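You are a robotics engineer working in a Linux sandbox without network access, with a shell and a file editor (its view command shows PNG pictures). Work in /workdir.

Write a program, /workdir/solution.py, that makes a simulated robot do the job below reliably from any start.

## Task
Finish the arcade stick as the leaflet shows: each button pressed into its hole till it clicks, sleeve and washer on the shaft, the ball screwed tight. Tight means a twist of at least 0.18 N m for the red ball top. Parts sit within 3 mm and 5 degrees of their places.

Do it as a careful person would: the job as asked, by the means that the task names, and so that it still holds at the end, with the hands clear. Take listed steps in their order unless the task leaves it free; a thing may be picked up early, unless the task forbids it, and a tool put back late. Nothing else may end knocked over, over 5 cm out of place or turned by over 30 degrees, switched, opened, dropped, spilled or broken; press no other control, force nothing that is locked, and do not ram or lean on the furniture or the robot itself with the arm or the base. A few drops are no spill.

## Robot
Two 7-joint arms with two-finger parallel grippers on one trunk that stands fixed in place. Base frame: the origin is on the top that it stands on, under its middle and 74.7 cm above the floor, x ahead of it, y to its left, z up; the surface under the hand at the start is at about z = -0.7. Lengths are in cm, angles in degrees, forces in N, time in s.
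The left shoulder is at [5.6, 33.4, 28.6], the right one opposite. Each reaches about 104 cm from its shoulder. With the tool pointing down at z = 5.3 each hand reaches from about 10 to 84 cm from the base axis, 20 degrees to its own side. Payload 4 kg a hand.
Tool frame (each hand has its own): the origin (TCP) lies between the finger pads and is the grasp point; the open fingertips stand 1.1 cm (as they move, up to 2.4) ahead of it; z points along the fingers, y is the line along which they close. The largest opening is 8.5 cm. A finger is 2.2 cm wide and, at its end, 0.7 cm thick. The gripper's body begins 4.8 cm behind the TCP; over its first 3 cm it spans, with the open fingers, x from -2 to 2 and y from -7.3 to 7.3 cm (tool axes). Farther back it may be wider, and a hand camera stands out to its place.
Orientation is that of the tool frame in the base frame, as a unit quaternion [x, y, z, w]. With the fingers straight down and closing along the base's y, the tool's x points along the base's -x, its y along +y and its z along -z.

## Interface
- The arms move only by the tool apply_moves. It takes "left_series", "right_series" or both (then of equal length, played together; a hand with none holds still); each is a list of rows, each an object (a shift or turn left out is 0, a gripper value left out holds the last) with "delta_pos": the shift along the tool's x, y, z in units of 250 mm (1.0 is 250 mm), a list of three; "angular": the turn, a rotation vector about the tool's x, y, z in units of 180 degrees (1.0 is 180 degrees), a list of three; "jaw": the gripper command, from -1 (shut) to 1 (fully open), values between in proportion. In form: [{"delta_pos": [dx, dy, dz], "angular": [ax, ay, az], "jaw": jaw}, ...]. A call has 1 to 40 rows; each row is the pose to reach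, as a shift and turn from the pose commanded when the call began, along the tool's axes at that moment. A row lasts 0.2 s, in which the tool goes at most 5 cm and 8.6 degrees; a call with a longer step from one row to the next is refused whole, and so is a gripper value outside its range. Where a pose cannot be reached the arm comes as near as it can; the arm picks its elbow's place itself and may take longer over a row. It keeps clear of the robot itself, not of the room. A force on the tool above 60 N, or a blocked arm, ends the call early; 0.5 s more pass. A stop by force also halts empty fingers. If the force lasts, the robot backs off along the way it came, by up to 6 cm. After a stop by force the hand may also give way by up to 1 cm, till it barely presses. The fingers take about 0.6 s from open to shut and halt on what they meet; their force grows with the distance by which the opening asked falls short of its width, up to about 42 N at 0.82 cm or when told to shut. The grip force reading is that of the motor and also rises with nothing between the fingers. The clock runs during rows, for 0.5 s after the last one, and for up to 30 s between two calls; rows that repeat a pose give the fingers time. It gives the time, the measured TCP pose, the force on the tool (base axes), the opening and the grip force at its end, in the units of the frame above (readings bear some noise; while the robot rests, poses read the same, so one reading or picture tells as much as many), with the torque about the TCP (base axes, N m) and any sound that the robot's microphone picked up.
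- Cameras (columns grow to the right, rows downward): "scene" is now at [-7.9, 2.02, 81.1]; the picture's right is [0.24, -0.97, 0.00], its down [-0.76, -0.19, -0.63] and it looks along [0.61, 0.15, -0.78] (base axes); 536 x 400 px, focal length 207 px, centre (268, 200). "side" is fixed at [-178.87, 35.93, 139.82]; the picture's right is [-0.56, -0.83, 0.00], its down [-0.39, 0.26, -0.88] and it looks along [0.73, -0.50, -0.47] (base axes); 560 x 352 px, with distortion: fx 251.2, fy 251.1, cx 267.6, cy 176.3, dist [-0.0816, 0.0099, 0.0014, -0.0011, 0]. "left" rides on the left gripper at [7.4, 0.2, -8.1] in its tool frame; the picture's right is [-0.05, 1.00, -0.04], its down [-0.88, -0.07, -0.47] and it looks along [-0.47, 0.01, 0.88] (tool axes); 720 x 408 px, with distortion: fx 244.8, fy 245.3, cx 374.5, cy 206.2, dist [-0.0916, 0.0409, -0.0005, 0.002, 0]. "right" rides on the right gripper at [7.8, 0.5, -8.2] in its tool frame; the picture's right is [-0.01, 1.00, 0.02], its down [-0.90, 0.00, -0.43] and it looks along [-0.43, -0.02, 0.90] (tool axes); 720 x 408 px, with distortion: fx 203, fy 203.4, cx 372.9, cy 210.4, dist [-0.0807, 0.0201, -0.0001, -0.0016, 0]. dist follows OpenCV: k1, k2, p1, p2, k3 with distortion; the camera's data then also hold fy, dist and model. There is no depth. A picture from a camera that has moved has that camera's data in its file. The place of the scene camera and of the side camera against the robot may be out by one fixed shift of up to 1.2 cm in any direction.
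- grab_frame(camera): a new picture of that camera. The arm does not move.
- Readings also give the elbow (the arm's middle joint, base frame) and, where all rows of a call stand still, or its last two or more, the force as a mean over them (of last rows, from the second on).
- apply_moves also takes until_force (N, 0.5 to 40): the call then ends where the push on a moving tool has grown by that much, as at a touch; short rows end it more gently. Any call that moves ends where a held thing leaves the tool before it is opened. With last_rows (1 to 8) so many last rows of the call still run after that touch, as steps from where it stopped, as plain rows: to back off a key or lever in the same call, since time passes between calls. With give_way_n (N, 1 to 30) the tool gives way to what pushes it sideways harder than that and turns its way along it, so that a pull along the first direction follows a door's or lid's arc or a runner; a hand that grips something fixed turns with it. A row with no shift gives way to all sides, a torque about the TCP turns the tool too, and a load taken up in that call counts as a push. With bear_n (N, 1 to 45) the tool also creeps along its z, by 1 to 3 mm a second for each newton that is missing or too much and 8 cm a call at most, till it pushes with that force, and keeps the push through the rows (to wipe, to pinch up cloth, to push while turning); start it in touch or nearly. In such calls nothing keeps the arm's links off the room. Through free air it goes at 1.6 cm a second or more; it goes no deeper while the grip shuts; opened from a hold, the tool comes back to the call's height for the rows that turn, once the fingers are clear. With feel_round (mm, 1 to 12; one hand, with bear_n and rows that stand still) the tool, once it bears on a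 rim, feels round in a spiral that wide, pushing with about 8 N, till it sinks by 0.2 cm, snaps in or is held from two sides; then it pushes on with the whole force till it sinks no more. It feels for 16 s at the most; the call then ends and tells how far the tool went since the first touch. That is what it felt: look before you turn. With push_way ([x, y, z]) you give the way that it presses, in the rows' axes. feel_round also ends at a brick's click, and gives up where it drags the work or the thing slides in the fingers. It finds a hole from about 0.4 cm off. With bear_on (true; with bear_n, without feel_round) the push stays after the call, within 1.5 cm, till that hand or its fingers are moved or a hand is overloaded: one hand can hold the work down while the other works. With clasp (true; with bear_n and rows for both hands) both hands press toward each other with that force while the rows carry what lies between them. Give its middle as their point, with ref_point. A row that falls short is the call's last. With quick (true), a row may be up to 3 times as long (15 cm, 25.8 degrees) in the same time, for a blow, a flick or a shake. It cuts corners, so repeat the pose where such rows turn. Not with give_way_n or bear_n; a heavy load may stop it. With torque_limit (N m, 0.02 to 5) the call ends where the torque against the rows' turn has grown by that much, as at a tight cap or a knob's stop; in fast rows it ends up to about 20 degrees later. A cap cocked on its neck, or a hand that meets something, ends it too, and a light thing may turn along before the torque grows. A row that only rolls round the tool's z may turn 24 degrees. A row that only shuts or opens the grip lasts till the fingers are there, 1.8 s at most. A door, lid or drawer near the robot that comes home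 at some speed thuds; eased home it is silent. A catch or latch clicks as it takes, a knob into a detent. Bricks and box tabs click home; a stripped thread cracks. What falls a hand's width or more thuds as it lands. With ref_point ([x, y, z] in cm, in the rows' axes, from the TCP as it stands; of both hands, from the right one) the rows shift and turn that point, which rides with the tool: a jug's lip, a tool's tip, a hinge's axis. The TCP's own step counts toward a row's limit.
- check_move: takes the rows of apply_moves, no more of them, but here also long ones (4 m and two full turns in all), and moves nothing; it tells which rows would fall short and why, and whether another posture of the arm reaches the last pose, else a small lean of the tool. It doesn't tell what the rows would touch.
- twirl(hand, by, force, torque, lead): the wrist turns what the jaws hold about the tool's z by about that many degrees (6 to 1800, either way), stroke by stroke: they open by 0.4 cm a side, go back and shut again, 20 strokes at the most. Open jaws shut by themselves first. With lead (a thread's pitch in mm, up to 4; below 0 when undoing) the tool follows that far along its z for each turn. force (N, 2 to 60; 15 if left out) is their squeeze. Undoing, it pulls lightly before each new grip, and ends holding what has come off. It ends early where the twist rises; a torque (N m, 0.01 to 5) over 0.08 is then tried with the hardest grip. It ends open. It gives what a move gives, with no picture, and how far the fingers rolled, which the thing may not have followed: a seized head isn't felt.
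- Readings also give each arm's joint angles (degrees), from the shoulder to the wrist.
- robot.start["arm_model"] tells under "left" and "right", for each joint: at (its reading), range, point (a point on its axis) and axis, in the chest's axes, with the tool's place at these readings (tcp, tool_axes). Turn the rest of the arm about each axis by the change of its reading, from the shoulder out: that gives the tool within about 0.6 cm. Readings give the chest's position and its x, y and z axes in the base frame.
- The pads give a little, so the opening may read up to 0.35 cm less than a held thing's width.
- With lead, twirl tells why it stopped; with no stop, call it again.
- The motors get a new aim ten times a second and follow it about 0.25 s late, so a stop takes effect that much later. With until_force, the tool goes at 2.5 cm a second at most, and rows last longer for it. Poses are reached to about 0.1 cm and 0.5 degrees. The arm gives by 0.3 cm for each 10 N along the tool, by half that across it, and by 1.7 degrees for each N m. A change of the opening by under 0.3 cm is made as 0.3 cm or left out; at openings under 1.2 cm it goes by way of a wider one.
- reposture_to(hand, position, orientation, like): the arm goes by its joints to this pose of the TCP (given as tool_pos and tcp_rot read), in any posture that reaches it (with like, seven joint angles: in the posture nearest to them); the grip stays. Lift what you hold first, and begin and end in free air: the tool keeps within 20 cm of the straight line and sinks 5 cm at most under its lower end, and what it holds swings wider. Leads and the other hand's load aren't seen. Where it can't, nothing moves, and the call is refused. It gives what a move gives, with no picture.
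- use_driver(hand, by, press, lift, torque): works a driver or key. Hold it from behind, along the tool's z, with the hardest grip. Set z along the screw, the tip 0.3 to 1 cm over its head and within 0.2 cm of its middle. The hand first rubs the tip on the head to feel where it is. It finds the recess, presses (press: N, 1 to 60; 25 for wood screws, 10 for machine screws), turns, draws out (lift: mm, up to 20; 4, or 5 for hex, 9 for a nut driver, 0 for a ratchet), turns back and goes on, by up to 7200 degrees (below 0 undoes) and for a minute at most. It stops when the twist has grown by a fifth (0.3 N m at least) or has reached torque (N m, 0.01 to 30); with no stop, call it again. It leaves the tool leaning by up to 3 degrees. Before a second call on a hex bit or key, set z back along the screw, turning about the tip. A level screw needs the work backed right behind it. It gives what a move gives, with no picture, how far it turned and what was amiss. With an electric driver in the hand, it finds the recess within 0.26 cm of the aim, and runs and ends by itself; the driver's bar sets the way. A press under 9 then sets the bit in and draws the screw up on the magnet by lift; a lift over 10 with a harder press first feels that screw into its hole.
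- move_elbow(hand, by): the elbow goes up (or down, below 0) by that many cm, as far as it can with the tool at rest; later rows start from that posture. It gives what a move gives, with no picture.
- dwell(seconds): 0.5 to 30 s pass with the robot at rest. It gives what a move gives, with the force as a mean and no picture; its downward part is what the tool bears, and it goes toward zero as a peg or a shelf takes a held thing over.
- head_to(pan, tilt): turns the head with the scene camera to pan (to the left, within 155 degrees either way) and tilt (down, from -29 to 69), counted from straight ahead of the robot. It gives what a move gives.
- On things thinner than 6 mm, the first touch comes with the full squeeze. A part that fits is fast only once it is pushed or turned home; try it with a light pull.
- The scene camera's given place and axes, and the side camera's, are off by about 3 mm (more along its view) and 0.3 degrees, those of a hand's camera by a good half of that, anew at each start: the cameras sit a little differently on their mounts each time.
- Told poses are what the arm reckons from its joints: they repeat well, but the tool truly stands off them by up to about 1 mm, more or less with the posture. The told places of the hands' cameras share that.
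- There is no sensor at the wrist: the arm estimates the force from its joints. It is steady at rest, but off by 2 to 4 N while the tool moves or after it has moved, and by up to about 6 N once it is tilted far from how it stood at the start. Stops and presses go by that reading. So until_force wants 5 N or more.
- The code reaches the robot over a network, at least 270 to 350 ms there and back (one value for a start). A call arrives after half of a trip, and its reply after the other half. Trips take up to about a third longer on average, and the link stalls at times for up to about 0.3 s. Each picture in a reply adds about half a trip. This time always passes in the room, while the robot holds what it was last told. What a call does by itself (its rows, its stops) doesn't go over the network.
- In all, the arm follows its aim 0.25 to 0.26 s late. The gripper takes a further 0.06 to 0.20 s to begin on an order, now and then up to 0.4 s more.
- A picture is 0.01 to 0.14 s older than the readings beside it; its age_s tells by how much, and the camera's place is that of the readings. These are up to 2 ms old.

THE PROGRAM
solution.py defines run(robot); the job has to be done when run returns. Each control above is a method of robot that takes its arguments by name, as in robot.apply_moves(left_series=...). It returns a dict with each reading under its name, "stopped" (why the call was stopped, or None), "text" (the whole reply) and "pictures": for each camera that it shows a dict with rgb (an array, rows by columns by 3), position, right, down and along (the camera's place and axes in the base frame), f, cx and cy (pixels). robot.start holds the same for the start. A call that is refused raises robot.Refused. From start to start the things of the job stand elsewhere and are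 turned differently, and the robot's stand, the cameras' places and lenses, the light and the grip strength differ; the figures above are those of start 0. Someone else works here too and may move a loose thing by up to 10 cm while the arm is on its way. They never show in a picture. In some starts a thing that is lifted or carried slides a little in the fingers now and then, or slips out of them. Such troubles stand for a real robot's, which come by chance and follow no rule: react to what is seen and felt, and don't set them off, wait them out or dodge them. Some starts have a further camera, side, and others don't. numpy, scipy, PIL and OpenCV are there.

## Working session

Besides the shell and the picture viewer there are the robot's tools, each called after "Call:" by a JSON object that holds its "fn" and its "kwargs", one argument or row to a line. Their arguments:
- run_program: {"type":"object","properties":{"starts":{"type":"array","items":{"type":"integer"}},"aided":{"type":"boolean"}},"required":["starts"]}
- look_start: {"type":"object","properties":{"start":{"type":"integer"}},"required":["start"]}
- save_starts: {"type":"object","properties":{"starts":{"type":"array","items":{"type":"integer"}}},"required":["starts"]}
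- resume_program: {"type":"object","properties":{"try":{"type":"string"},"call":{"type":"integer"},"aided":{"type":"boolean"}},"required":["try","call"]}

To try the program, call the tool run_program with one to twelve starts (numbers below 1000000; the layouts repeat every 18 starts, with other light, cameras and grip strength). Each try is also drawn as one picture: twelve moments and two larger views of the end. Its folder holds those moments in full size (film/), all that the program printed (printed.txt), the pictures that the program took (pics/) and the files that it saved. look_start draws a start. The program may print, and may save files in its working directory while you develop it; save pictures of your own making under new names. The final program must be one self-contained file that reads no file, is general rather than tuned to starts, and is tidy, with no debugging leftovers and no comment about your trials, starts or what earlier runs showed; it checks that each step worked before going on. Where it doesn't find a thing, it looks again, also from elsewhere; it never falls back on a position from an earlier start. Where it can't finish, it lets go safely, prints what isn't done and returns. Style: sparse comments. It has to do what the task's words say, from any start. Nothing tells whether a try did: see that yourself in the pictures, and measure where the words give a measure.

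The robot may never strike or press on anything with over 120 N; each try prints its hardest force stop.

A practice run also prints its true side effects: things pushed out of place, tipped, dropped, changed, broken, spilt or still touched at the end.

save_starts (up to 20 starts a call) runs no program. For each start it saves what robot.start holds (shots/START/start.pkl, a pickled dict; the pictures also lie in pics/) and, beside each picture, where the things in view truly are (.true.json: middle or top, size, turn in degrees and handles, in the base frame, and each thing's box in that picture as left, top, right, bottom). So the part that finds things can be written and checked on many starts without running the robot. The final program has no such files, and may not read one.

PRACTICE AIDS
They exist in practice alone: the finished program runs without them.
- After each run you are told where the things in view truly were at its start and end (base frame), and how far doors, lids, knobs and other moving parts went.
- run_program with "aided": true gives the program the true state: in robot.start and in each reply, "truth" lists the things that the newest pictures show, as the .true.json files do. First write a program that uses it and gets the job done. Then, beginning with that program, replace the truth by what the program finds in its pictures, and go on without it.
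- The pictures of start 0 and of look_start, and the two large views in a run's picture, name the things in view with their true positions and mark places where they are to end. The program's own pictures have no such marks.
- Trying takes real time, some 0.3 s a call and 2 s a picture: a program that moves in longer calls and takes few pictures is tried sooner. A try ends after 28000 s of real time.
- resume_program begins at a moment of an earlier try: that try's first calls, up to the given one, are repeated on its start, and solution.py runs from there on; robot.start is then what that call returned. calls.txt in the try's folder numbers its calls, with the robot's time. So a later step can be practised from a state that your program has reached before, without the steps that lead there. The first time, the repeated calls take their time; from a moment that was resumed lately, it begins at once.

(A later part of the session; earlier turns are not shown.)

```bash
cd /workdir && sed -n 1,420p solution.py
```

```text
"""Finishes the arcade stick: buttons, sleeve, washer and ball top. Lengths are in cm."""
import itertools
from collections import namedtuple
from functools import lru_cache

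import cv2
import numpy as np
from scipy.spatial.transform import Rotation

X, Y, Z = np.eye(3)

# A part is a stack of cylinders (radius, bottom, top) above its foot.
LARGE = ((1.36, 0, 0.6), (1.46, 0.6, 2.0), (1.7, 2.0, 2.3), (1.25, 2.3, 3.05))
SMALL = ((1.06, 0, 0.6), (1.16, 0.6, 2.0), (1.4, 2.0, 2.3), (0.95, 2.3, 3.05))
SLEEVE = ((0.62, 0, 3.4),)
SLEEVE_BORE = 0.38
WASHER = ((1.9, 0, 0.3),)
BALL = ((1.75, 0, 3.3),)
BALL_MIDDLE = 1.55
# The tilts in degrees at which parts may come to rest, and the most that counts as upright.
TOPPLED = {LARGE: 82, SMALL: 82, SLEEVE: 90, WASHER: 20}
UPRIGHT = 10
# The tilts of a button that has fallen across a hole, and how deep it then dips in.
COCKED = ((14, 1.0), (35, 1.4), (58, 0.9), (115, 0.4))
HUES = dict(red=357, orange=21, yellow=48, green=130, teal=178, blue=221, purple=265)

# The case's frame lies in the middle of its panel, with the stick toward -x.
CASE_HALF = np.array([15.0, 9.5])
CASE_HEIGHT = 4.5
BAR = ((-13.05, 4.55), (-1.6, 5.04))
SHAFT = (-9.2, -1.8)
SHAFT_TOP = 4.3
BARE_SPOTS = ((-5.3, 2.6), (-12.0, 2.7), (-12.0, -6.5), (-6.0, -6.8))

Step = namedtuple("Step", "name shape colour place seat")
LEAFLET = [
    Step("small orange button", SMALL, "orange", (2.8, 6.4), -2.0),
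    Step("small purple button", SMALL, "purple", (6.8, 6.4), -2.0),
    Step("small white button", SMALL, "white", (10.8, 6.4), -2.0),
    Step("upper red button", LARGE, "red", (-1.2, -0.8), -2.0),
    Step("upper yellow button", LARGE, "yellow", (2.8, 0.6), -2.0),
    Step("upper green button", LARGE, "green", (6.8, 0.6), -2.0),
    Step("upper blue button", LARGE, "blue", (10.8, 0.0), -2.0),
    Step("lower white button", LARGE, "white", (-1.2, -5.1), -2.0),
    Step("lower red button", LARGE, "red", (2.8, -3.7), -2.0),
    Step("lower yellow button", LARGE, "yellow", (6.8, -3.7), -2.0),
    Step("lower green button", LARGE, "green", (10.8, -4.3), -2.0),
    Step("sleeve", SLEEVE, "black", SHAFT, 0.0),
    Step("washer", WASHER, "black", SHAFT, 0.0),
    Step("ball top", BALL, "red", SHAFT, 3.4),
]
BUTTONS = LEAFLET[:11]


def norm(v):
    return np.linalg.norm(v, axis=-1)


def unit(v):
    return v / np.maximum(norm(v), 1e-9)[..., None]


def turn(axis, degrees):
    return Rotation.from_rotvec(np.asarray(axis, float) * degrees, degrees=True).as_matrix()


def rotvec(matrix):
    return Rotation.from_matrix(matrix).as_rotvec(degrees=True)


def wrap(degrees):
    return (degrees + 180) % 360 - 180


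def bearing(v):
    return np.degrees(np.arctan2(v[1], v[0]))


def fingertip(width):
    """How far the fingertips stand ahead of the TCP at this opening."""
    return np.sqrt(5.7 ** 2 - (width / 2 - 0.65) ** 2) - 3.3


class Pose:
    def __init__(self, pos=(0, 0, 0), rot=np.eye(3)):
        self.pos, self.rot = np.array(pos, float), np.array(rot, float)

    def __call__(self, points):
        return np.asarray(points, float) @ self.rot.T + self.pos

    def __mul__(self, other):
        return Pose(self(other.pos), self.rot @ other.rot)

    def __add__(self, shift):
        return Pose(self.pos + shift, self.rot)

    def inverse(self):
        return Pose(-self.pos @ self.rot, self.rot.T)


def tilt_of(rot):
    return np.degrees(np.arccos(np.clip(rot[2, 2], -1, 1)))


def middle_of(shape, pose):
    return pose((BALL_MIDDLE if shape is BALL else shape[-1][2] / 2) * Z)


def underside(shape, pose):
    """The height of a part's lowest point."""
    if shape is BALL:
        return middle_of(BALL, pose)[2] - BALL[0][0]
    sine = norm(pose.rot[:2, 2])
    return min(pose(end * Z)[2] - radius * sine for radius, *ends in shape for end in ends)


def resting(shape, point, yaw, tilt):
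    """The pose of a part that rests over this point of a floor, with its top tilted toward that bearing."""
    pose = Pose(rot=turn(Z, yaw) @ turn(Y, tilt))
    return pose + (point - [*middle_of(shape, pose)[:2], underside(shape, pose)])


def ball_pose(middle, hole):
    pose = Pose(rot=turn(Z, bearing(-hole)) @ turn(Y, np.degrees(np.arccos(-hole[2]))))
    return pose + (middle - middle_of(BALL, pose))


def beyond(case, points):
    """The level distance of points from the case; below 0 over it."""
    over = np.abs(case.inverse()(points)[..., :2]) - CASE_HALF
    return norm(np.maximum(over, 0)) + np.minimum(over.max(-1), 0)


def tone(rgb, colour):
    """A level that is higher on a thing of this colour than around it."""
    r, g, b = rgb[..., 0], rgb[..., 1], rgb[..., 2]
    top = np.maximum(np.maximum(r, g), b)
    if colour == "lit":
        return 1.5 * np.log(top + 60)
    if colour == "white":
        return np.log(np.minimum(np.minimum(r, g), b) + 60)
    if colour == "black":
        return -1.5 * np.log(top / 2 + (r + g + b) / 6 + 60)
    u, v = (r - (g + b) / 2) / (top + 25), 0.866 * (g - b) / (top + 25)
    cos, sin = float(np.cos(np.radians(HUES[colour]))), float(np.sin(np.radians(HUES[colour])))
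    along, across = u * cos + v * sin, np.abs(v * cos - u * sin)
    return 1.5 * np.maximum(along - 1.5 * np.maximum(across - 0.3 * along, 0), -0.1)


class View:
    """A picture from a hand's camera. The hand's mount corrects the camera's told pose."""

    def __init__(self, picture, hand, tool, width, case=None):
        self.rgb = cv2.GaussianBlur(np.asarray(picture["rgb"], np.float32), (0, 0), 0.7)
        u, _, vt = np.linalg.svd(np.array([picture[k] for k in ("right", "down", "along")], float))
        self.told = Pose(picture["position"], (u @ vt).T)
        self.focal = np.array([picture["f"], picture.get("fy", picture["f"])])
        self.centre = np.array([picture["cx"], picture["cy"]])
        self.dist = picture.get("dist", [0] * 5)
        self.hand, self.tool, self.case, self.load = hand, tool, case, None
        self.clear = self.beside_gripper(width)

    @property
    def camera(self):
        return self.told * self.hand.mount

    def pixels(self, points):
        q = self.camera.inverse()(points)
        depth = np.maximum(q[..., 2], np.hypot(q[..., 0], q[..., 1]) / 2.6 + 1e-6)
        x, y = q[..., 0] / depth, q[..., 1] / depth
        k1, k2, p1, p2, k3 = self.dist
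        r = x * x + y * y
        gain = 1 + r * (k1 + r * (k2 + r * k3))
        bent = [x * gain + 2 * p1 * x * y + p2 * (r + 2 * x * x), y * gain + p1 * (r + 2 * y * y) + 2 * p2 * x * y]
        return np.stack(bent, -1) * self.focal + self.centre

    def beside_gripper(self, width):
        clear = np.zeros(self.rgb.shape[:2], np.float32)
        clear[4:-4, 4:-4] = 1
        tip, half = fingertip(width), width / 2
        pad = [(1.1, half, tip), (1.1, half + 0.75, tip), (1.1, half, tip - 3.8), (1.4, half + 1.2, tip - 3.8)]
        link = [(2.0, half + 0.1, tip - 3.7), (2.0, half + 2.6, tip - 4.3), (2.0, 0.6, -9.5), (2.0, 6.5, -9.5)]
        palm = [(3.9, 0, -7.2), (3.9, 4.5, -7.2), (1.5, 0, -5.6), (1.5, 4.5, -5.6), (3.9, 0, -9.5), (3.9, 4.5, -9.5)]
        for side, corners in itertools.product((-1, 1), (pad, link, palm)):
            box = np.array([(x * face, y * side, z) for x, y, z in corners for face in (-1, 1)])
            uv = self.pixels(self.tool(box))
            cv2.fillConvexPoly(clear, cv2.convexHull(np.round(uv).astype(np.int32)), 0)
        return cv2.erode(clear, np.ones((3, 3)))

    def sees(self, points):
        """Which of the points lie in the picture and are not hidden by the gripper, its load or the case's panel."""
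        shows, eye = sample(self.clear, self.pixels(points)) > 0.99, self.camera.pos
        if self.load:
            shows &= ~covers(*self.load, eye, points)
        if self.case and eye[2] > self.case.pos[2]:
            depth = np.maximum(self.case.pos[2] - 0.1 - points[..., 2:], 0)
            crossing = points + (eye - points) * depth / (depth + eye[2] - self.case.pos[2])
            shows &= (depth[..., 0] == 0) | (beyond(self.case, crossing) > 0)
        return shows

    def project(self, points, tangents):
        """Pixels of edge points, and their outward normals in the picture."""
        uv = self.pixels(points)
        way = unit(self.pixels(points + 0.01 * tangents) - uv)
        return uv, np.stack([-way[..., 1], way[..., 0]], -1)

    @lru_cache(maxsize=12)
    def slopes(self, colour):
        level = cv2.GaussianBlur(tone(self.rgb, colour), (0, 0), 0.8) / 8
        return np.dstack([cv2.Sobel(level, cv2.CV_32F, 1, 0), cv2.Sobel(level, cv2.CV_32F, 0, 1), self.clear])

    def agreement(self, uv, normals, colour):
        """How well, from 0 to 1, an edge of that colour runs through each pixel, and which of them show."""
        got = sample(self.slopes(colour), uv)
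        size, shows = norm(got[..., :2]), got[..., 2] > 0.99
        inward = np.maximum(-(got[..., :2] * normals).sum(-1), 0) / (size + 1e-9)
        faint = 0.012 if colour == "black" else 0.025
        return inward ** 6 * size ** 2 / (size ** 2 + faint ** 2) * shows, shows

    def match(self, points, tangents, colour, reach):
        """Seeks the edge across each point: gives its offset (px), a weight, and pixels per cm of shift."""
        uv, normals = self.project(points, tangents)
        rate = np.stack([((self.pixels(points + 0.01 * e) - uv) * normals).sum(-1) for e in (X, Y, Z)], -1) * 100
        span = np.maximum(reach * norm(rate), 1.5)
        count = int(2 * min(span.max(), 30)) + 4
        offsets = np.arange(-count, count + 1) / 2
        lines = uv[:, None] + offsets[:, None] * normals[:, None]
        along = normals[:, None, ::-1] * (1, -1)
        rgb = sum(sample(self.rgb, lines + k * along) for k in (-1, 0, 1)) / 3
        level, shows = tone(rgb, colour), sample(self.clear, lines) > 0.99
        step = norm(rgb[:, :-4] - rgb[:, 4:])
        before, middle, after, offsets = step[:, :-2], step[:, 1:-1], step[:, 2:], offsets[3:-3]
        peak = (middle > before) & (middle >= after) & shows[:, :-6] & shows[:, 6:]
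        fall = np.maximum(level[:, 1:-5] - level[:, 5:-1], 0) * peak
        merit = fall * np.maximum(1 - (offsets / (span[:, None] + 1)) ** 2, 0)
        at = np.arange(len(uv)), merit.argmax(1)
        fine = (before[at] - after[at]) / np.minimum(before[at] + after[at] - 2 * middle[at], -1e-9) / 4
        strength = fall[at] * (merit[at] > 0)
        weight = strength ** 2 / (strength ** 2 + (0.3 * np.percentile(strength, 85) + 0.01) ** 2)
        return offsets[at[1]] + np.clip(fine, -0.5, 0.5), weight, rate


def sample(image, uv):
    flat = np.asarray(uv, np.float32).reshape(-1, 2)
    padded = np.zeros((len(flat) // 512 + 1, 512, 2), np.float32)
    padded.reshape(-1, 2)[:len(flat)] = flat
    got = cv2.remap(image, padded, None, cv2.INTER_LINEAR).reshape(-1, *image.shape[2:])
    return got[:len(flat)].reshape(uv.shape[:-1] + image.shape[2:])


def circle(count):
    angles = (np.arange(count) + 0.5) * 2 * np.pi / count
    return np.stack([np.cos(angles), np.sin(angles), 0 * angles], -1)


def pierces(eye, points, cylinder):
    """Whether the rays from the eye through the points pass through an upright cylinder at the origin."""
    radius, bottom, top = cylinder
    rays = points - eye
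    slope = rays[:, :2] / np.where(np.abs(rays[:, 2:]) < 1e-6, 1e-6, rays[:, 2:])
    start, run = eye[:2] + slope * (bottom - eye[2]), slope * (top - bottom)
    share = np.clip(-(start * run).sum(1) / ((run * run).sum(1) + 1e-12), 0, 1)
    return norm(start + share[:, None] * run) < radius


def outline(shape, eye):
    """A part's silhouette in its own frame: points, and tangents that run anticlockwise for the eye."""
    if shape is BALL:
        radius, way = shape[0][0], eye - BALL_MIDDLE * Z
        sine, ahead = radius / norm(way), unit(way)
        side = unit(np.cross(ahead, X if abs(ahead[0]) < 0.9 else Y))
        normals = circle(48) @ [side, np.cross(ahead, side), ahead] * np.sqrt(1 - sine ** 2) + sine * ahead
        points = BALL_MIDDLE * Z + radius * normals
        return points, unit(np.cross(eye - points, normals))
    found = []
    for cylinder in shape:
        radius, bottom, top = cylinder
        ring = circle(int(30 * radius) + 4)
        pieces = []
        for height, face in ((bottom, -1), (top, 1)):
            points = radius * ring + height * Z
            wall, lid = ((eye - points) * ring).sum(1), (eye[2] - height) * face
            normals = ring * abs(lid) + np.outer(np.abs(wall), face * Z)
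            pieces.append(np.hstack([points, normals])[wall * lid < 0])
        if norm(eye[:2]) > radius:
            count = int((top - bottom) * norm(eye[:2]) / norm(eye) / 0.2)
            opening = np.degrees(np.arccos(radius / norm(eye[:2])))
            for side in (-1, 1):
                normal = turn(Z, bearing(eye) + side * opening)[:, 0]
                heights = np.linspace(bottom, top, count + 2)[1:-1]
                pieces.append(np.hstack([radius * normal + np.outer(heights, Z), np.tile(normal, (count, 1))]))
        piece = np.vstack(pieces)
        for other in shape:
            if other is not cylinder:
                piece = piece[~pierces(eye, piece[:, :3] + 0.06 * unit(piece[:, 3:]), other)]
        found.append(piece)
    found = np.vstack(found)
    return found[:, :3], unit(np.cross(eye - found[:, :3], found[:, 3:]))


def rims(shape, eye):
    """The near rims of a button's flange and cap, where a lit top meets a shaded wall."""
    points, tangents = [], []
    for radius, _, top in shape[-2:]:
        ring = circle(int(30 * radius) + 4)
        rim = radius * ring + top * Z
        near = ((unit(eye - rim) * ring).sum(1) > 0.17) & (eye[2] > top)
        points.append(rim[near])
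        tangents.append(np.cross(Z, ring)[near])
    return np.vstack(points), np.vstack(tangents)


def silhouette(step):
    radius, _, top = step.shape[-1]
    shape = step.shape + ((0.55 * radius, top, top + 0.2),) if len(step.shape) > 1 else step.shape
    return lambda eye: [(*outline(shape, eye), step.colour)]


def part_edges(step):
    """The edges of an upright part."""
    if len(step.shape) > 1:
        return lambda eye: [(*outline(step.shape, eye), step.colour), (*rims(step.shape, eye), "lit")]
    if step.shape is SLEEVE:
        bore = circle(14) * SLEEVE_BORE + SLEEVE[0][2] * Z, np.cross(Z, circle(14)), "black"
        return lambda eye: [(*outline(step.shape, eye), step.colour)] + [bore] * bool(unit(eye)[2] > 0.6)
    return silhouette(step)


def case_edges(fitted):
    """The edges that the case shows once these steps are done: open holes, fitted buttons and the teal bar."""
    def edges(eye):
        groups = []
        for step in BUTTONS:
            middle = np.array([*step.place, 0])
            if step in fitted:
                foot = middle + step.seat * Z
                for trace, colour in ((outline, step.colour), (rims, "lit")):
                    points, tangents = trace(step.shape[-2:], eye - foot)
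                    groups.append((points + foot, tangents, colour, step))
            else:
                # Only a hole's near rim is sharp in any light; the far wall may be bright or dark.
                radius, ring = step.shape[1][0], circle(48)
                near = (unit(eye - middle - radius * ring) * ring).sum(1) > -0.04
                groups.append((middle + radius * ring[near], np.cross(Z, ring[near]), "black", step))
        (left, low), (right, high) = BAR
        points = [(x, y, 0) for y in (low, high) for x in np.linspace(left + 0.3, right - 0.3, 24)]
        points += [(x, (low + high) / 2, 0) for x in (left, right) for _ in range(3)]
        groups.append((np.array(points), np.repeat([X, -X, -Y, Y], [24, 24, 3, 3], axis=0), "teal", None))
        points, tangents = (np.vstack([group[k] for group in groups]) for k in (0, 1))
        sizes = [len(group[0]) for group in groups]
        colours = np.repeat([group[2] for group in groups], sizes)
        hidden = np.zeros(len(points), bool)
        for step in fitted:
            foot = np.array([*step.place, step.seat])
            others = np.repeat([group[3] is not step for group in groups], sizes)
            for radius, bottom, top in step.shape[-2:]:
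                hidden |= others & pierces(eye - foot, points - foot, (radius + 0.15, bottom, top))
        keeps = {colour: (colours == colour) & ~hidden for colour in sorted(set(colours))}
        return [(points[keep], tangents[keep], colour) for colour, keep in keeps.items()]
    return edges


def shown(view, edges, pose):
    """The model's edges in the base frame, as far as the picture shows them."""
    for points, tangents, colour in edges(pose.inverse()(view.camera.pos)):
        keep = view.sees(pose(points))
        if keep.any():
            yield pose(points[keep]), tangents[keep] @ pose.rot.T, colour


def support(view, edges, pose, least=0.5):
    """The share of the model's visible edges that the picture bears out, if at least so many are visible."""
    marks = []
    for points, tangents, colour in shown(view, edges, pose):
        offset, weight, rate = view.match(points, tangents, colour, 0.15)
        close = np.exp(-(offset / (0.9 + 0.04 * norm(rate))) ** 2) * (weight > 0)
        marks.extend(close * np.sqrt(view.agreement(*view.project(points, tangents), colour)[0]))
    whole = sum(len(group[0]) for group in edges(pose.inverse()(view.camera.pos)))
    return sum(marks) / max(len(marks), least * whole)


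def fit(views, edges, pose, spread, reaches=(0.4, 0.25, 0.12, 0.1), calibrate=False):
    """Moves a model onto the edges in the views. spread: how far it may be off (3 x cm, 3 x degrees)."""
    spread = np.maximum([*spread, *np.repeat([0.2, 0.25], 3) * calibrate, 0.4], 1e-5)
    total = np.zeros(13)
    for reach in reaches:
        rows = [np.zeros((0, 15))]
        for view in views:
            camera = view.camera
            for points, tangents, colour in shown(view, edges, pose):
                offset, weight, rate = view.match(points, tangents, colour, reach)
                swing, pan = (np.radians(np.cross(points - pivot.pos, rate)) for pivot in (pose, camera))
                rows.append(np.column_stack([rate, swing, -rate @ camera.rot, -pan @ camera.rot,
                                             np.ones(len(rate)), offset, weight]))
        rows = np.vstack(rows)
        rates, offsets, weights = rows[:, :13] * spread, rows[:, 13], rows[:, 14]
        change = np.zeros(13)
        for scale in (4, 2, 1, 0.6, 0.6):
            trust = weights / (1 + ((offsets - rates @ change) / scale) ** 2) ** 2
            change = np.linalg.solve(rates.T * trust @ rates + np.eye(13), rates.T @ (trust * offsets) - total)
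        total[:12] += change[:12]
        change *= spread
        pose = Pose(pose.pos + change[:3], turn(change[3:6], 1) @ pose.rot)
        if calibrate:
            views[0].hand.mount *= Pose(change[6:9], turn(change[9:12], 1))
    return pose


def spots(view, colour, radius, grid, pitch):
    """How much more of the colour lies within the radius of each grid point than around it."""
    uv = view.pixels(grid)
    shows = sample(view.clear, uv) * (unit(view.camera.pos - grid)[..., 2] > 0.45).astype(np.float32)
    level = tone(sample(view.rgb, uv), colour) * shows
    inner, outer = (cv2.GaussianBlur(level, (0, 0), k * radius / pitch)
                    / (cv2.GaussianBlur(shows, (0, 0), k * radius / pitch) + 1e-6) for k in (0.5, 1.1))
    return (inner - outer) * (shows > 0.99)


def plane(middle, reach, pitch):
    line = np.arange(-round(reach / pitch), round(reach / pitch) + 1) * pitch
```

```bash
cd /workdir && sed -n 420,900p solution.py
```

```text
    line = np.arange(-round(reach / pitch), round(reach / pitch) + 1) * pitch
    return middle + line[:, None, None] * X + line[None, :, None] * Y


def spot_case(view, fitted, middle, reach):
    """The likeliest poses of the case, found by the pattern of its holes and buttons."""
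    pitch, rim = 0.3, 50
    grid = plane(middle, reach + rim * pitch, pitch)
    marks = [(step.place, step.colour if step in fitted else "black") for step in BUTTONS]
    marks += [((x, (BAR[0][1] + BAR[1][1]) / 2), "teal") for x in np.linspace(BAR[0][0] + 1, BAR[1][0] - 1, 4)]
    maps = {colour: np.tanh(spots(view, colour, 0.7 if colour == "teal" else 1.5, grid, pitch) / 0.25)
            for colour in {colour for _, colour in marks}}
    size, found = len(grid) - 2 * rim, []
    for yaw in range(0, 360, 3):
        rot, score = turn(Z, yaw), 0
        for place, colour in marks:
            i, j = np.round(rot[:2, :2] @ place / pitch).astype(int) + rim
            score = score + maps[colour][i:i + size, j:j + size]
        i, j = np.unravel_index(score.argmax(), score.shape)
        found.append((score[i, j], Pose(grid[i + rim, j + rim], rot)))
    return [pose for _, pose in sorted(found, key=lambda entry: -entry[0])[:3]]


def scan(views, edges, pose, reach, pitch):
    """Shifts a model level till it lines up best with the edges in the views. Gives a score and the pose."""
    shifts, score = plane(np.zeros(3), reach, pitch).reshape(-1, 3), 0
    for view in views:
        for points, tangents, colour in edges(pose.inverse()(view.camera.pos)):
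            normals = view.project(pose(points), tangents @ pose.rot.T)[1]
            marks, shows = view.agreement(view.pixels(pose(points) + shifts[:, None]), normals, colour)
            score = score + marks.sum(1) / np.maximum(shows.sum(1), 0.6 * len(points) + 1e-9)
    return score.max(), pose + shifts[score.argmax()]


def colour_of(views, shape, pose):
    """The colour name, among those of parts of this shape, that fits what lies at the pose."""
    radius, _, top = shape[-1]
    ring = circle(24) * radius * (0.5 if shape in (LARGE, SMALL, BALL) else 0.75) + 0.9 * top * Z
    rgb = np.median([sample(view.rgb, view.pixels(pose(ring))) for view in views], (0, 1))
    hue, saturation, value = cv2.cvtColor(rgb[None, None] / 255, cv2.COLOR_RGB2HSV)[0, 0]
    if saturation < 0.3 or value < 0.2:
        return "white" if value > 0.45 else "black"
    names = {step.colour for step in LEAFLET if step.shape is shape} & set(HUES)
    return min([(abs(wrap(hue - HUES[name])), name) for name in names] + [(28, "other")])[1]


def has_cap(view, pose):
    """Over 1 where a large button's bright cap stands out from its flange. The ball is shaded smoothly."""
    (radius, _, top), ring = LARGE[-1], circle(36)
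    ring = ring[(unit(pose.inverse()(view.camera.pos) - radius * ring - top * Z) * ring).sum(1) > -0.1]
    rim = pose(radius * ring + top * Z)
    outward = unit(np.cross(np.cross(Z, ring) @ pose.rot.T, view.camera.pos - rim))
    lines = rim[:, None] + np.linspace(-0.6, 0.2, 9)[:, None] * outward[:, None]
    rgb = sample(view.rgb, view.pixels(lines))
    level = np.dstack([tone(rgb, "lit"), np.log(rgb.sum(-1) + 90)])
    fall = level[:, :-3] - level[:, 3:]
    sudden = fall[:, 3:5].max(1) - 2 * np.maximum(fall[:, 0], 0)
    return max(np.median(sudden, 0) + np.percentile(fall[:, 3:].max(1), 30, 0)) / 0.16


def covers(shape, pose, eye, points, margin=0.1):
    """Whether the eye sees these points in line with a part."""
    eye, points = pose.inverse()(eye), pose.inverse()(points)
    if shape is BALL:
        return norm(np.cross(unit(points - eye), BALL_MIDDLE * Z - eye)) < shape[0][0] + margin
    return np.any([pierces(eye, points, np.add(cylinder, (margin, -margin, margin))) for cylinder in shape], 0)


def clutter(view, middle, reach, shape, pose):
    """Points at the height of the middle where the picture shows edges of other things than this part."""
    grid = plane(middle, reach, 0.1)
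    level = cv2.GaussianBlur(np.log(sample(view.rgb, view.pixels(grid)) + 40), (0, 0), 1)
    sharp = np.abs(level - cv2.GaussianBlur(level, (0, 0), 2)).mean(2)
    shows = view.sees(grid) & ~covers(shape, pose, view.camera.pos, grid.reshape(-1, 3)).reshape(sharp.shape)
    sharp *= cv2.erode(shows.astype(np.uint8), cv2.getStructuringElement(cv2.MORPH_ELLIPSE, (9, 9)))
    return grid[::3, ::3][cv2.dilate(sharp, np.ones((3, 3)))[::3, ::3] > 0.028]


def find_hole(views, middle):
    """The direction from the ball's middle to its hole; None if no view shows it."""
    ways = unit(np.random.default_rng(0).normal(size=(6000, 3)))
    side = unit(np.cross(ways, Z))
    around = circle(12) @ np.stack([side, np.cross(ways, side), ways], 1)
    inner, outer = (middle + 1.65 * unit(ways[:, None] + spread * around) for spread in (0.12, 0.45))
    total, weights = 0, 0.05
    for view in views:
        dark, bright = (np.log(sample(view.rgb, view.pixels(points))[..., 0] + 20) for points in (inner, outer))
        facing_eye = (unit(view.camera.pos - inner.mean(1)) * ways).sum(1)
        weight = np.maximum(facing_eye - 0.2, 0) * view.sees(outer).all(1)
        total, weights = total + weight * (np.percentile(bright, 20, 1) - dark.mean(1)), weights + weight
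    depth = total / weights
    return ways[depth.argmax()] if depth.max() > 0.16 else None


def blobs(views, step, middle, reach):
    """The likeliest places of the step's part at the height of the middle, by its colour."""
    grid = plane(middle, reach, 0.25)
    level = np.min([spots(view, step.colour, max(step.shape)[0], grid, 0.25) for view in views], 0)
    peaks = (level == cv2.dilate(level, np.ones((7, 7)))) & (level > 0.01)
    return grid[peaks][np.argsort(-level[peaks])[:8 if step.colour in HUES else 48]]


def rating(views, edges, pose):
    """The mean support; of more than two views, one may be blocked."""
    scores = sorted(support(view, edges, pose) for view in views)[len(views) > 2:]
    return np.prod(scores) ** (1 / len(scores))


def distinct(shape, found):
    """The best of the (score, pose) pairs at each place."""
    found = sorted(found, key=lambda entry: -entry[0])
    places = np.array([middle_of(shape, pose)[:2] for _, pose in found])
    return [entry for k, entry in enumerate(found) if all(norm(places[:k] - places[k]) > 1.5)]


def find_upright(views, step, middle, reach):
    """Upright parts of the step's kind that stand at about the height of the middle, as (score, pose)."""
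    edges, found = part_edges(step), []
    for point in blobs(views, step, middle + (0.5 if step.shape is BALL else 0.75) * step.shape[-1][2] * Z, reach):
        guess = Pose([*point[:2], middle[2]])
        poses = [fit(views, edges, pose, (1, 1, 0.4, 0, 0, 0), (0.35, 0.2, 0.1))
                 for pose in (guess, scan(views, edges, guess, 1.2, 0.15)[1])]
        score, pose = max(((rating(views, edges, pose), pose) for pose in poses), key=lambda entry: entry[0])
        if score > 0.2 and colour_of(views, step.shape, pose) == step.colour:
            if step.colour == "red":
                capped = np.mean([has_cap(view, pose) for view in views]) > 1
                score *= 0.55 if capped == (step.shape is BALL) else 1
            found.append((score, pose))
    return distinct(step.shape, found)


def find_toppled(views, step, middle, reach):
    """Parts of the step's kind that lie or lean there, as (score, pose)."""
    def ends(eye):
        points, tangents, colour = edges(eye)[0]
        across = np.abs(tangents[:, 2]) < 0.7
        return [(points[across], tangents[across], colour)]
    if step.shape is BALL:
        return []
    edges, found = silhouette(step), []
    holes = views[0].case([(*button.place, 0.5) for button in BUTTONS])
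    for point in blobs(views, step, middle + min(max(step.shape)[0], 1.3) * Z, reach)[:24]:
        stances = [(TOPPLED[step.shape], middle[2])]
        if step in BUTTONS and norm(holes - point).min() < 2.5:
            stances += [(tilt, views[0].case.pos[2] - dip) for tilt, dip in COCKED]
        scans = [scan(views, edges, resting(step.shape, np.array([*point[:2], floor]), yaw, tilt), 1.0, 0.2)
                 for tilt, floor in stances for yaw in range(0, 360, 24)]
        for _, pose in sorted(scans, key=lambda entry: -entry[0])[:3]:
            pose = fit(views, edges, pose, (1, 1, 0.4, 4, 4, 15), (0.4, 0.25, 0.15, 0.1))
            if tilt_of(pose.rot) > UPRIGHT and colour_of(views, step.shape, pose) == step.colour:
                score = min(rating(views, edges, pose), rating(views, ends, pose) + 0.15)
                found.append((score - 0.1 * (tilt_of(pose.rot) < 45), pose))
    return distinct(step.shape, found)


HIGH = 34.0


class Mishap(Exception):
    """Something did not go as it should; the step may be tried again."""


def facing(yaw, lean=0):
    """Fingers down, the camera's side at this bearing, the tips leaned toward that side."""
    return turn(Z, yaw) @ turn(Y, -lean) @ np.diag([1.0, -1.0, -1.0])


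def yaw_of(tool):
    return bearing(tool.rot[:, 1]) + 90


def pointing_down(tool):
    return Pose(tool.pos, facing(yaw_of(tool)))


def pinch(point, yaw, lean, depth, width):
    """The tool pose that pinches the point, with the fingers' lowest corner this far below it."""
    rot, sin, cos = facing(yaw, lean), abs(np.sin(np.radians(lean))), np.cos(np.radians(lean))
    inset = np.clip(depth / (sin + cos), 0.3, 1.1)
    ahead = fingertip(width) - (depth - inset * sin) / cos
    return Pose(point - rot @ [np.sign(lean) * (inset - 1.1), 0, ahead], rot)


def tip_points(width):
    """Points on the ends of the fingers, in the tool's frame."""
    return np.array([(x, (width / 2 + y) * side, fingertip(width))
                     for x in (0, -1.1, 1.1) for y in (0, 0.7) for side in (-1, 1)])


@lru_cache(maxsize=64)
def body_points(width):
    """Points on the outside of the fingers, the gripper's body and the camera, in the tool's frame."""
    def lattice(*spans):
        lines = [np.linspace(low, high, int(np.ceil((high - low) / 1.5)) + 1) for low, high in spans]
        points = np.array(list(itertools.product(*lines)))
        return points[np.isclose(points[..., None], spans).any((1, 2))]
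    tip, half = fingertip(width), width / 2
    points = np.vstack([lattice((-1.1, 1.1), (half + 0.85, half + 0.85), (tip - 2.4, tip - 1.2)),
                        lattice((-1.9, 1.9), (half + 0.3, half + 2.4), (tip - 5.3, tip - 3.8)),
                        lattice((-2, 2), (0.7, half + 3.5), (-6.5, -5)),
                        lattice((-4, 4), (0.7, 3.6), (-15, -7.5)),
                        lattice((6, 10), (0.7, 3), (-8.5, -7))])
    return np.vstack([points, points * (1, -1, 1)])


def gripper_points(width):
    return np.vstack([tip_points(width), body_points(width)])


class Hand:
    def __init__(self, robot, name):
        self.robot, self.name, self.reading = robot, name, robot.start
        self.side = 1 if name == "left" else -1
        model = robot.start["arm_model"][name]
        joints = np.array(model["point"])[[1, 3, 5]]
        self.shoulder = joints[0] @ np.array(robot.start["chest axes"]) + robot.start["chest position"]
        self.links = norm(np.diff([*joints, model["tcp"]], axis=0))
        self.aim, self.mount = self.tool, Pose()
        self.heard = ""
        self.asked = self.width
        self.held = self.taken_at = self.lost_at = None

    @property
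    def tool(self):
        rot = Rotation.from_quat(self.reading[self.name + "_tcp_rot"])
        return Pose(self.reading[self.name + "_tool_pos"], rot.as_matrix())

    @property
    def width(self):
        return self.reading[self.name + "_width"]

    @property
    def force(self):
        return np.array(self.reading[self.name + "_wrist_force"])

    @property
    def joints(self):
        return self.reading[self.name + "_joint angles"]

    def call(self, control, **arguments):
        reply = getattr(self.robot, control)(**arguments)
        if self.name + "_tool_pos" in reply:
            self.reading = reply
        self.heard += str(reply.get("heard", ""))
        if self.held and (self.width < self.asked + 0.15 or "left the tool" in str(reply.get("stopped"))):
            self.held, self.lost_at = None, (self.tool * self.held).pos
        return reply

    def look(self, case=None):
        picture = self.call("grab_frame", camera=self.name)["pictures"][self.name]
        return View(picture, self, self.tool, self.width, case)

    def outward(self, point):
        return bearing(point - self.shoulder)

    def twist(self, tool):
        """How far the tool is rolled from the middle of the wrist's range."""
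        return wrap(yaw_of(tool) - self.outward(tool.pos))

    def posture(self, tool):
        """The joint angles for this pose, with the elbow up."""
        upper, fore, last = self.links
        reach = tool.pos - last * tool.rot[:, 2] - self.shoulder
        cosine = (norm(reach) ** 2 - upper ** 2 - fore ** 2) / (2 * upper * fore)
        elbow = np.arccos(np.clip(cosine, -1, 1))
        shoulder = np.arccos(unit(reach)[2]) - np.arctan2(fore * np.sin(elbow), upper + fore * np.cos(elbow))
        wrist = (turn(Z, bearing(reach)) @ turn(Y, np.degrees(shoulder + elbow))).T @ tool.rot
        bends = np.degrees([shoulder, 0, elbow - max(cosine - 1, 0)])
        return np.array([-bearing(reach), *bends, bearing(wrist[:, 2]), tilt_of(wrist), -bearing(wrist[2])])

    def strain(self, tool):
        """0 for an easy pose, over 1 for one that the arm should not be asked for."""
        _, shoulder, _, elbow, forearm, wrist, roll = self.posture(tool)
        excess = [(shoulder - 62) / 16, (48 - elbow) / 24, (elbow - 126) / 16, (abs(forearm) - 65) / 30,
                  (12 - wrist) / 12, (wrist - 98) / 15, (abs(roll) - 70) / 80]
        return (np.maximum(excess, 0) ** 2).sum()

    def within_reach(self, tool):
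        """The nearest pose at this height, in line with the shoulder, that leaves the elbow some room."""
        out = turn(Z, self.outward(tool.pos))[:, 0]
        for shift in sorted(range(-60, 20), key=abs):
            if 30 < self.posture(tool + shift * out)[3] < 138:
                return tool + shift * out
        raise Mishap("a place is out of reach")

    def path(self, start, end, stride):
        """Poses from start to end, a row apart; the tool rolls the way that the wrist allows."""
        yaws = [self.outward(pose.pos) + self.twist(pose) for pose in (start, end)]
        return self.sweep(start, end, yaws[1] - yaws[0], stride)

    @staticmethod
    def sweep(start, end, roll, stride):
        tilt = rotvec(turn(Z, -roll) @ end.rot @ start.rot.T)
        rows = max(norm(end.pos - start.pos) / stride, np.hypot(roll, norm(tilt)) / 8, 1)
        shares = np.linspace(0, 1, int(np.ceil(rows)) + 1)[1:]
        return [Pose(start.pos + k * (end.pos - start.pos), turn(Z, k * roll) @ turn(tilt, k) @ start.rot)
                for k in shares]

    def play(self, poses, width=None, **options):
        """Plays poses as rows and keeps track of the commanded pose. Gives the reason of a stop, or None."""
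        self.asked = self.asked if width is None else width
        for first in range(0, len(poses), 40):
            chunk, rows = poses[first:first + 40], []
            for pose in chunk:
                shift = self.aim.inverse() * pose
                rows.append(dict(delta_pos=(shift.pos / 25).tolist(), angular=(rotvec(shift.rot) / 180).tolist()))
                if width is not None:
                    rows[-1]["jaw"] = float(np.clip(width / 4.25 - 1, -1, 1))
            reply = self.call("apply_moves", **{self.name + "_series": rows}, **options)
            short = any("out of reach" in key for key in reply)
            self.aim = chunk[-1]
            if reply["stopped"] or short or "bear_n" in options:
                self.aim += (self.tool.pos[2] - self.aim.pos[2]) * Z
                if norm(self.aim.pos - self.tool.pos) > 0.15 or "feel_round" in options or not options:
                    self.aim = self.tool
            if reply["stopped"] or short:
                return reply["stopped"]
        return None

    def move(self, *goals, width=None, stride=4.0):
        """Moves through free air."""
        poses = [pose for leg in zip((self.aim,) + goals, goals) for pose in self.path(*leg, stride)]
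        stopped = self.play(poses, None if self.held else width)
        if stopped:
            raise Mishap(stopped)
        if norm(self.tool.pos - self.aim.pos) > 0.08 or norm(rotvec(self.tool.rot.T @ self.aim.rot)) > 0.4:
            self.aim = self.tool

    def lower(self, goal, stride=0.2):
        """Goes gently to the goal, or till something is touched."""
        return self.play(self.path(self.aim, goal, stride), until_force=7)

    def bear(self, force, rows=5, shift=0, **options):
        """Presses straight down with this force."""
        if self.aim.rot[2, 2] > -0.998:
            options["push_way"] = (-self.aim.rot[2]).tolist()
        return self.play([self.aim + shift] * rows, bear_n=force, **options)

    def grip(self, width):
        self.play([self.aim] * 2, width)

    def check_hold(self):
        if not self.held:
            raise Mishap("it slipped out of the fingers")

    def let_go(self, rise):
        self.grip(self.width + 0.6)
        self.move(self.aim + rise * Z, stride=1.2)

    def raise_elbow(self):
        highest = self.shoulder[2] + self.links[0] * np.cos(np.radians(self.posture(self.tool)[1]))
        sag = highest - self.reading[self.name + "_elbow"][2]
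        if sag > 3:
            self.call("move_elbow", hand=self.name, by=float(sag))

    @property
    def tangled(self):
        """Whether the arm has drifted far from its elbow-up posture."""
        return abs(self.joints[2]) > 70 or self.joints[5] < -20

    def way_up(self):
        """Straight up out of the things on the table, and then to a height above them all."""
        clear, high = (self.aim + max(height - self.aim.pos[2], 0) * Z for height in (15, HIGH))
        return clear, self.within_reach(pointing_down(high))

    def unwind(self):
        """Rises, rolls the wrist to the middle of its range, and brings the elbow up."""
        clear, high = self.way_up()
        goal = Pose(high.pos, facing(self.outward(high.pos)))
        roll = self.side * self.joints[6]
        roll += wrap(-self.twist(high) - roll)
        self.play(self.sweep(self.aim, clear, 0, 4) + self.sweep(clear, high, 0, 4) + self.sweep(high, goal, roll, 4))
        like = self.posture(goal) * [self.side, 1, 1, 1, 1, 1, 1]
        try:
            self.call("reposture_to", hand=self.name, position=goal.pos.tolist(), like=like.tolist(),
                      orientation=Rotation.from_matrix(goal.rot).as_quat().tolist())
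        except self.robot.Refused:
            self.raise_elbow()
        self.aim = self.tool

    def park(self):
        yaw = 35 * self.side
        goal = Pose([*(self.shoulder + 45 * turn(Z, yaw)[:, 0])[:2], HIGH], facing(yaw))
        for again in (False, True):
            if norm(goal.pos - self.aim.pos) > 2:
                if again or self.tangled:
                    self.unwind()
                self.move(*self.way_up(), goal)


TRAY_FLOOR = 0.5
WASHER_STAND = 1.3
# Heights above a part's foot: where it is pinched, and how low the fingertips go, so that it has room to slide.
GRASP = {LARGE: (2.15, 0.9), SMALL: (2.15, 0.9), SLEEVE: (2.5, 1.45), WASHER: (0.15, -0.65),
         BALL: (BALL_MIDDLE, 0.35)}
# Heights of a part's foot above the panel: where it meets its place, where it is safely in, and where it is let go.
ENTRY = {LARGE: (0, -0.3, -1.3), SMALL: (0, -0.3, -1.3), SLEEVE: (SHAFT_TOP, 2.0, 0.3),
         WASHER: (SHAFT_TOP, 2.2, 0.4), BALL: (SHAFT_TOP, 4.8, 3.6)}
LEANS = range(-40, 56, 5)
TURNING_DEPTH = {LARGE: 0.5, SMALL: 0.5, SLEEVE: 0.5, WASHER: 0.5, BALL: 0.9}
BALL_RIGHTS_ITSELF = 20
ROOM = 1.2
LENGTH = 3.35
THREAD = 0.6
PITCH = 0.1
FIRST_TURN = 90
TIGHT = 0.4

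Sighting = namedtuple("Sighting", "step score pose")


def kind(step):
    return step.shape, step.colour


def diameter(step):
    return 2 * max(step.shape)[0]


def opening(step):
    return diameter(step) + ROOM


def cheapest(options):
    return min(options, key=lambda option: option[0])


def crowding(gap):
    return (max(0.9 - gap, 0) / 0.5) ** 2


def clearance(points, posts):
    """The least distance of the points from posts, which are rows of x, y, top and radius."""
    posts = np.reshape(posts, (-1, 4))
    aside = norm(points[:, None, :2] - posts[:, :2]) - posts[:, 3]
    return np.maximum(aside, 2 * (points[:, 2:] - posts[:, 2])).min(initial=9)


def as_posts(points, radius):
    return [(*point, radius) for point in points]


def lowest(tool, width):
    return tool(gripper_points(width))[:, 2].min()


def turned_about(tool, point, degrees):
    return Pose(point, turn(Z, degrees)) * (tool + -point)


def with_tips_at(tool, width, height):
    return tool + (height - lowest(tool, width)) * Z


class Bench:
    """What is known of the things on the table, and how the hands get about among them."""

    def __init__(self, robot):
        self.hands = [Hand(robot, name) for name in ("left", "right")]
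        self.case = None
        self.done = []
        self.loose = []
        self.ground = self.upright_at = np.zeros((0, 3))

    @property
    def panel(self):
        return self.case.pos[2] if self.case else CASE_HEIGHT - 0.3

    @property
    def table(self):
        return self.panel - CASE_HEIGHT

    @property
    def fitted(self):
        return [step for step in self.done if step in BUTTONS]

    @property
    def pending(self):
        return [step for step in LEAFLET if step not in self.done]

    @property
```

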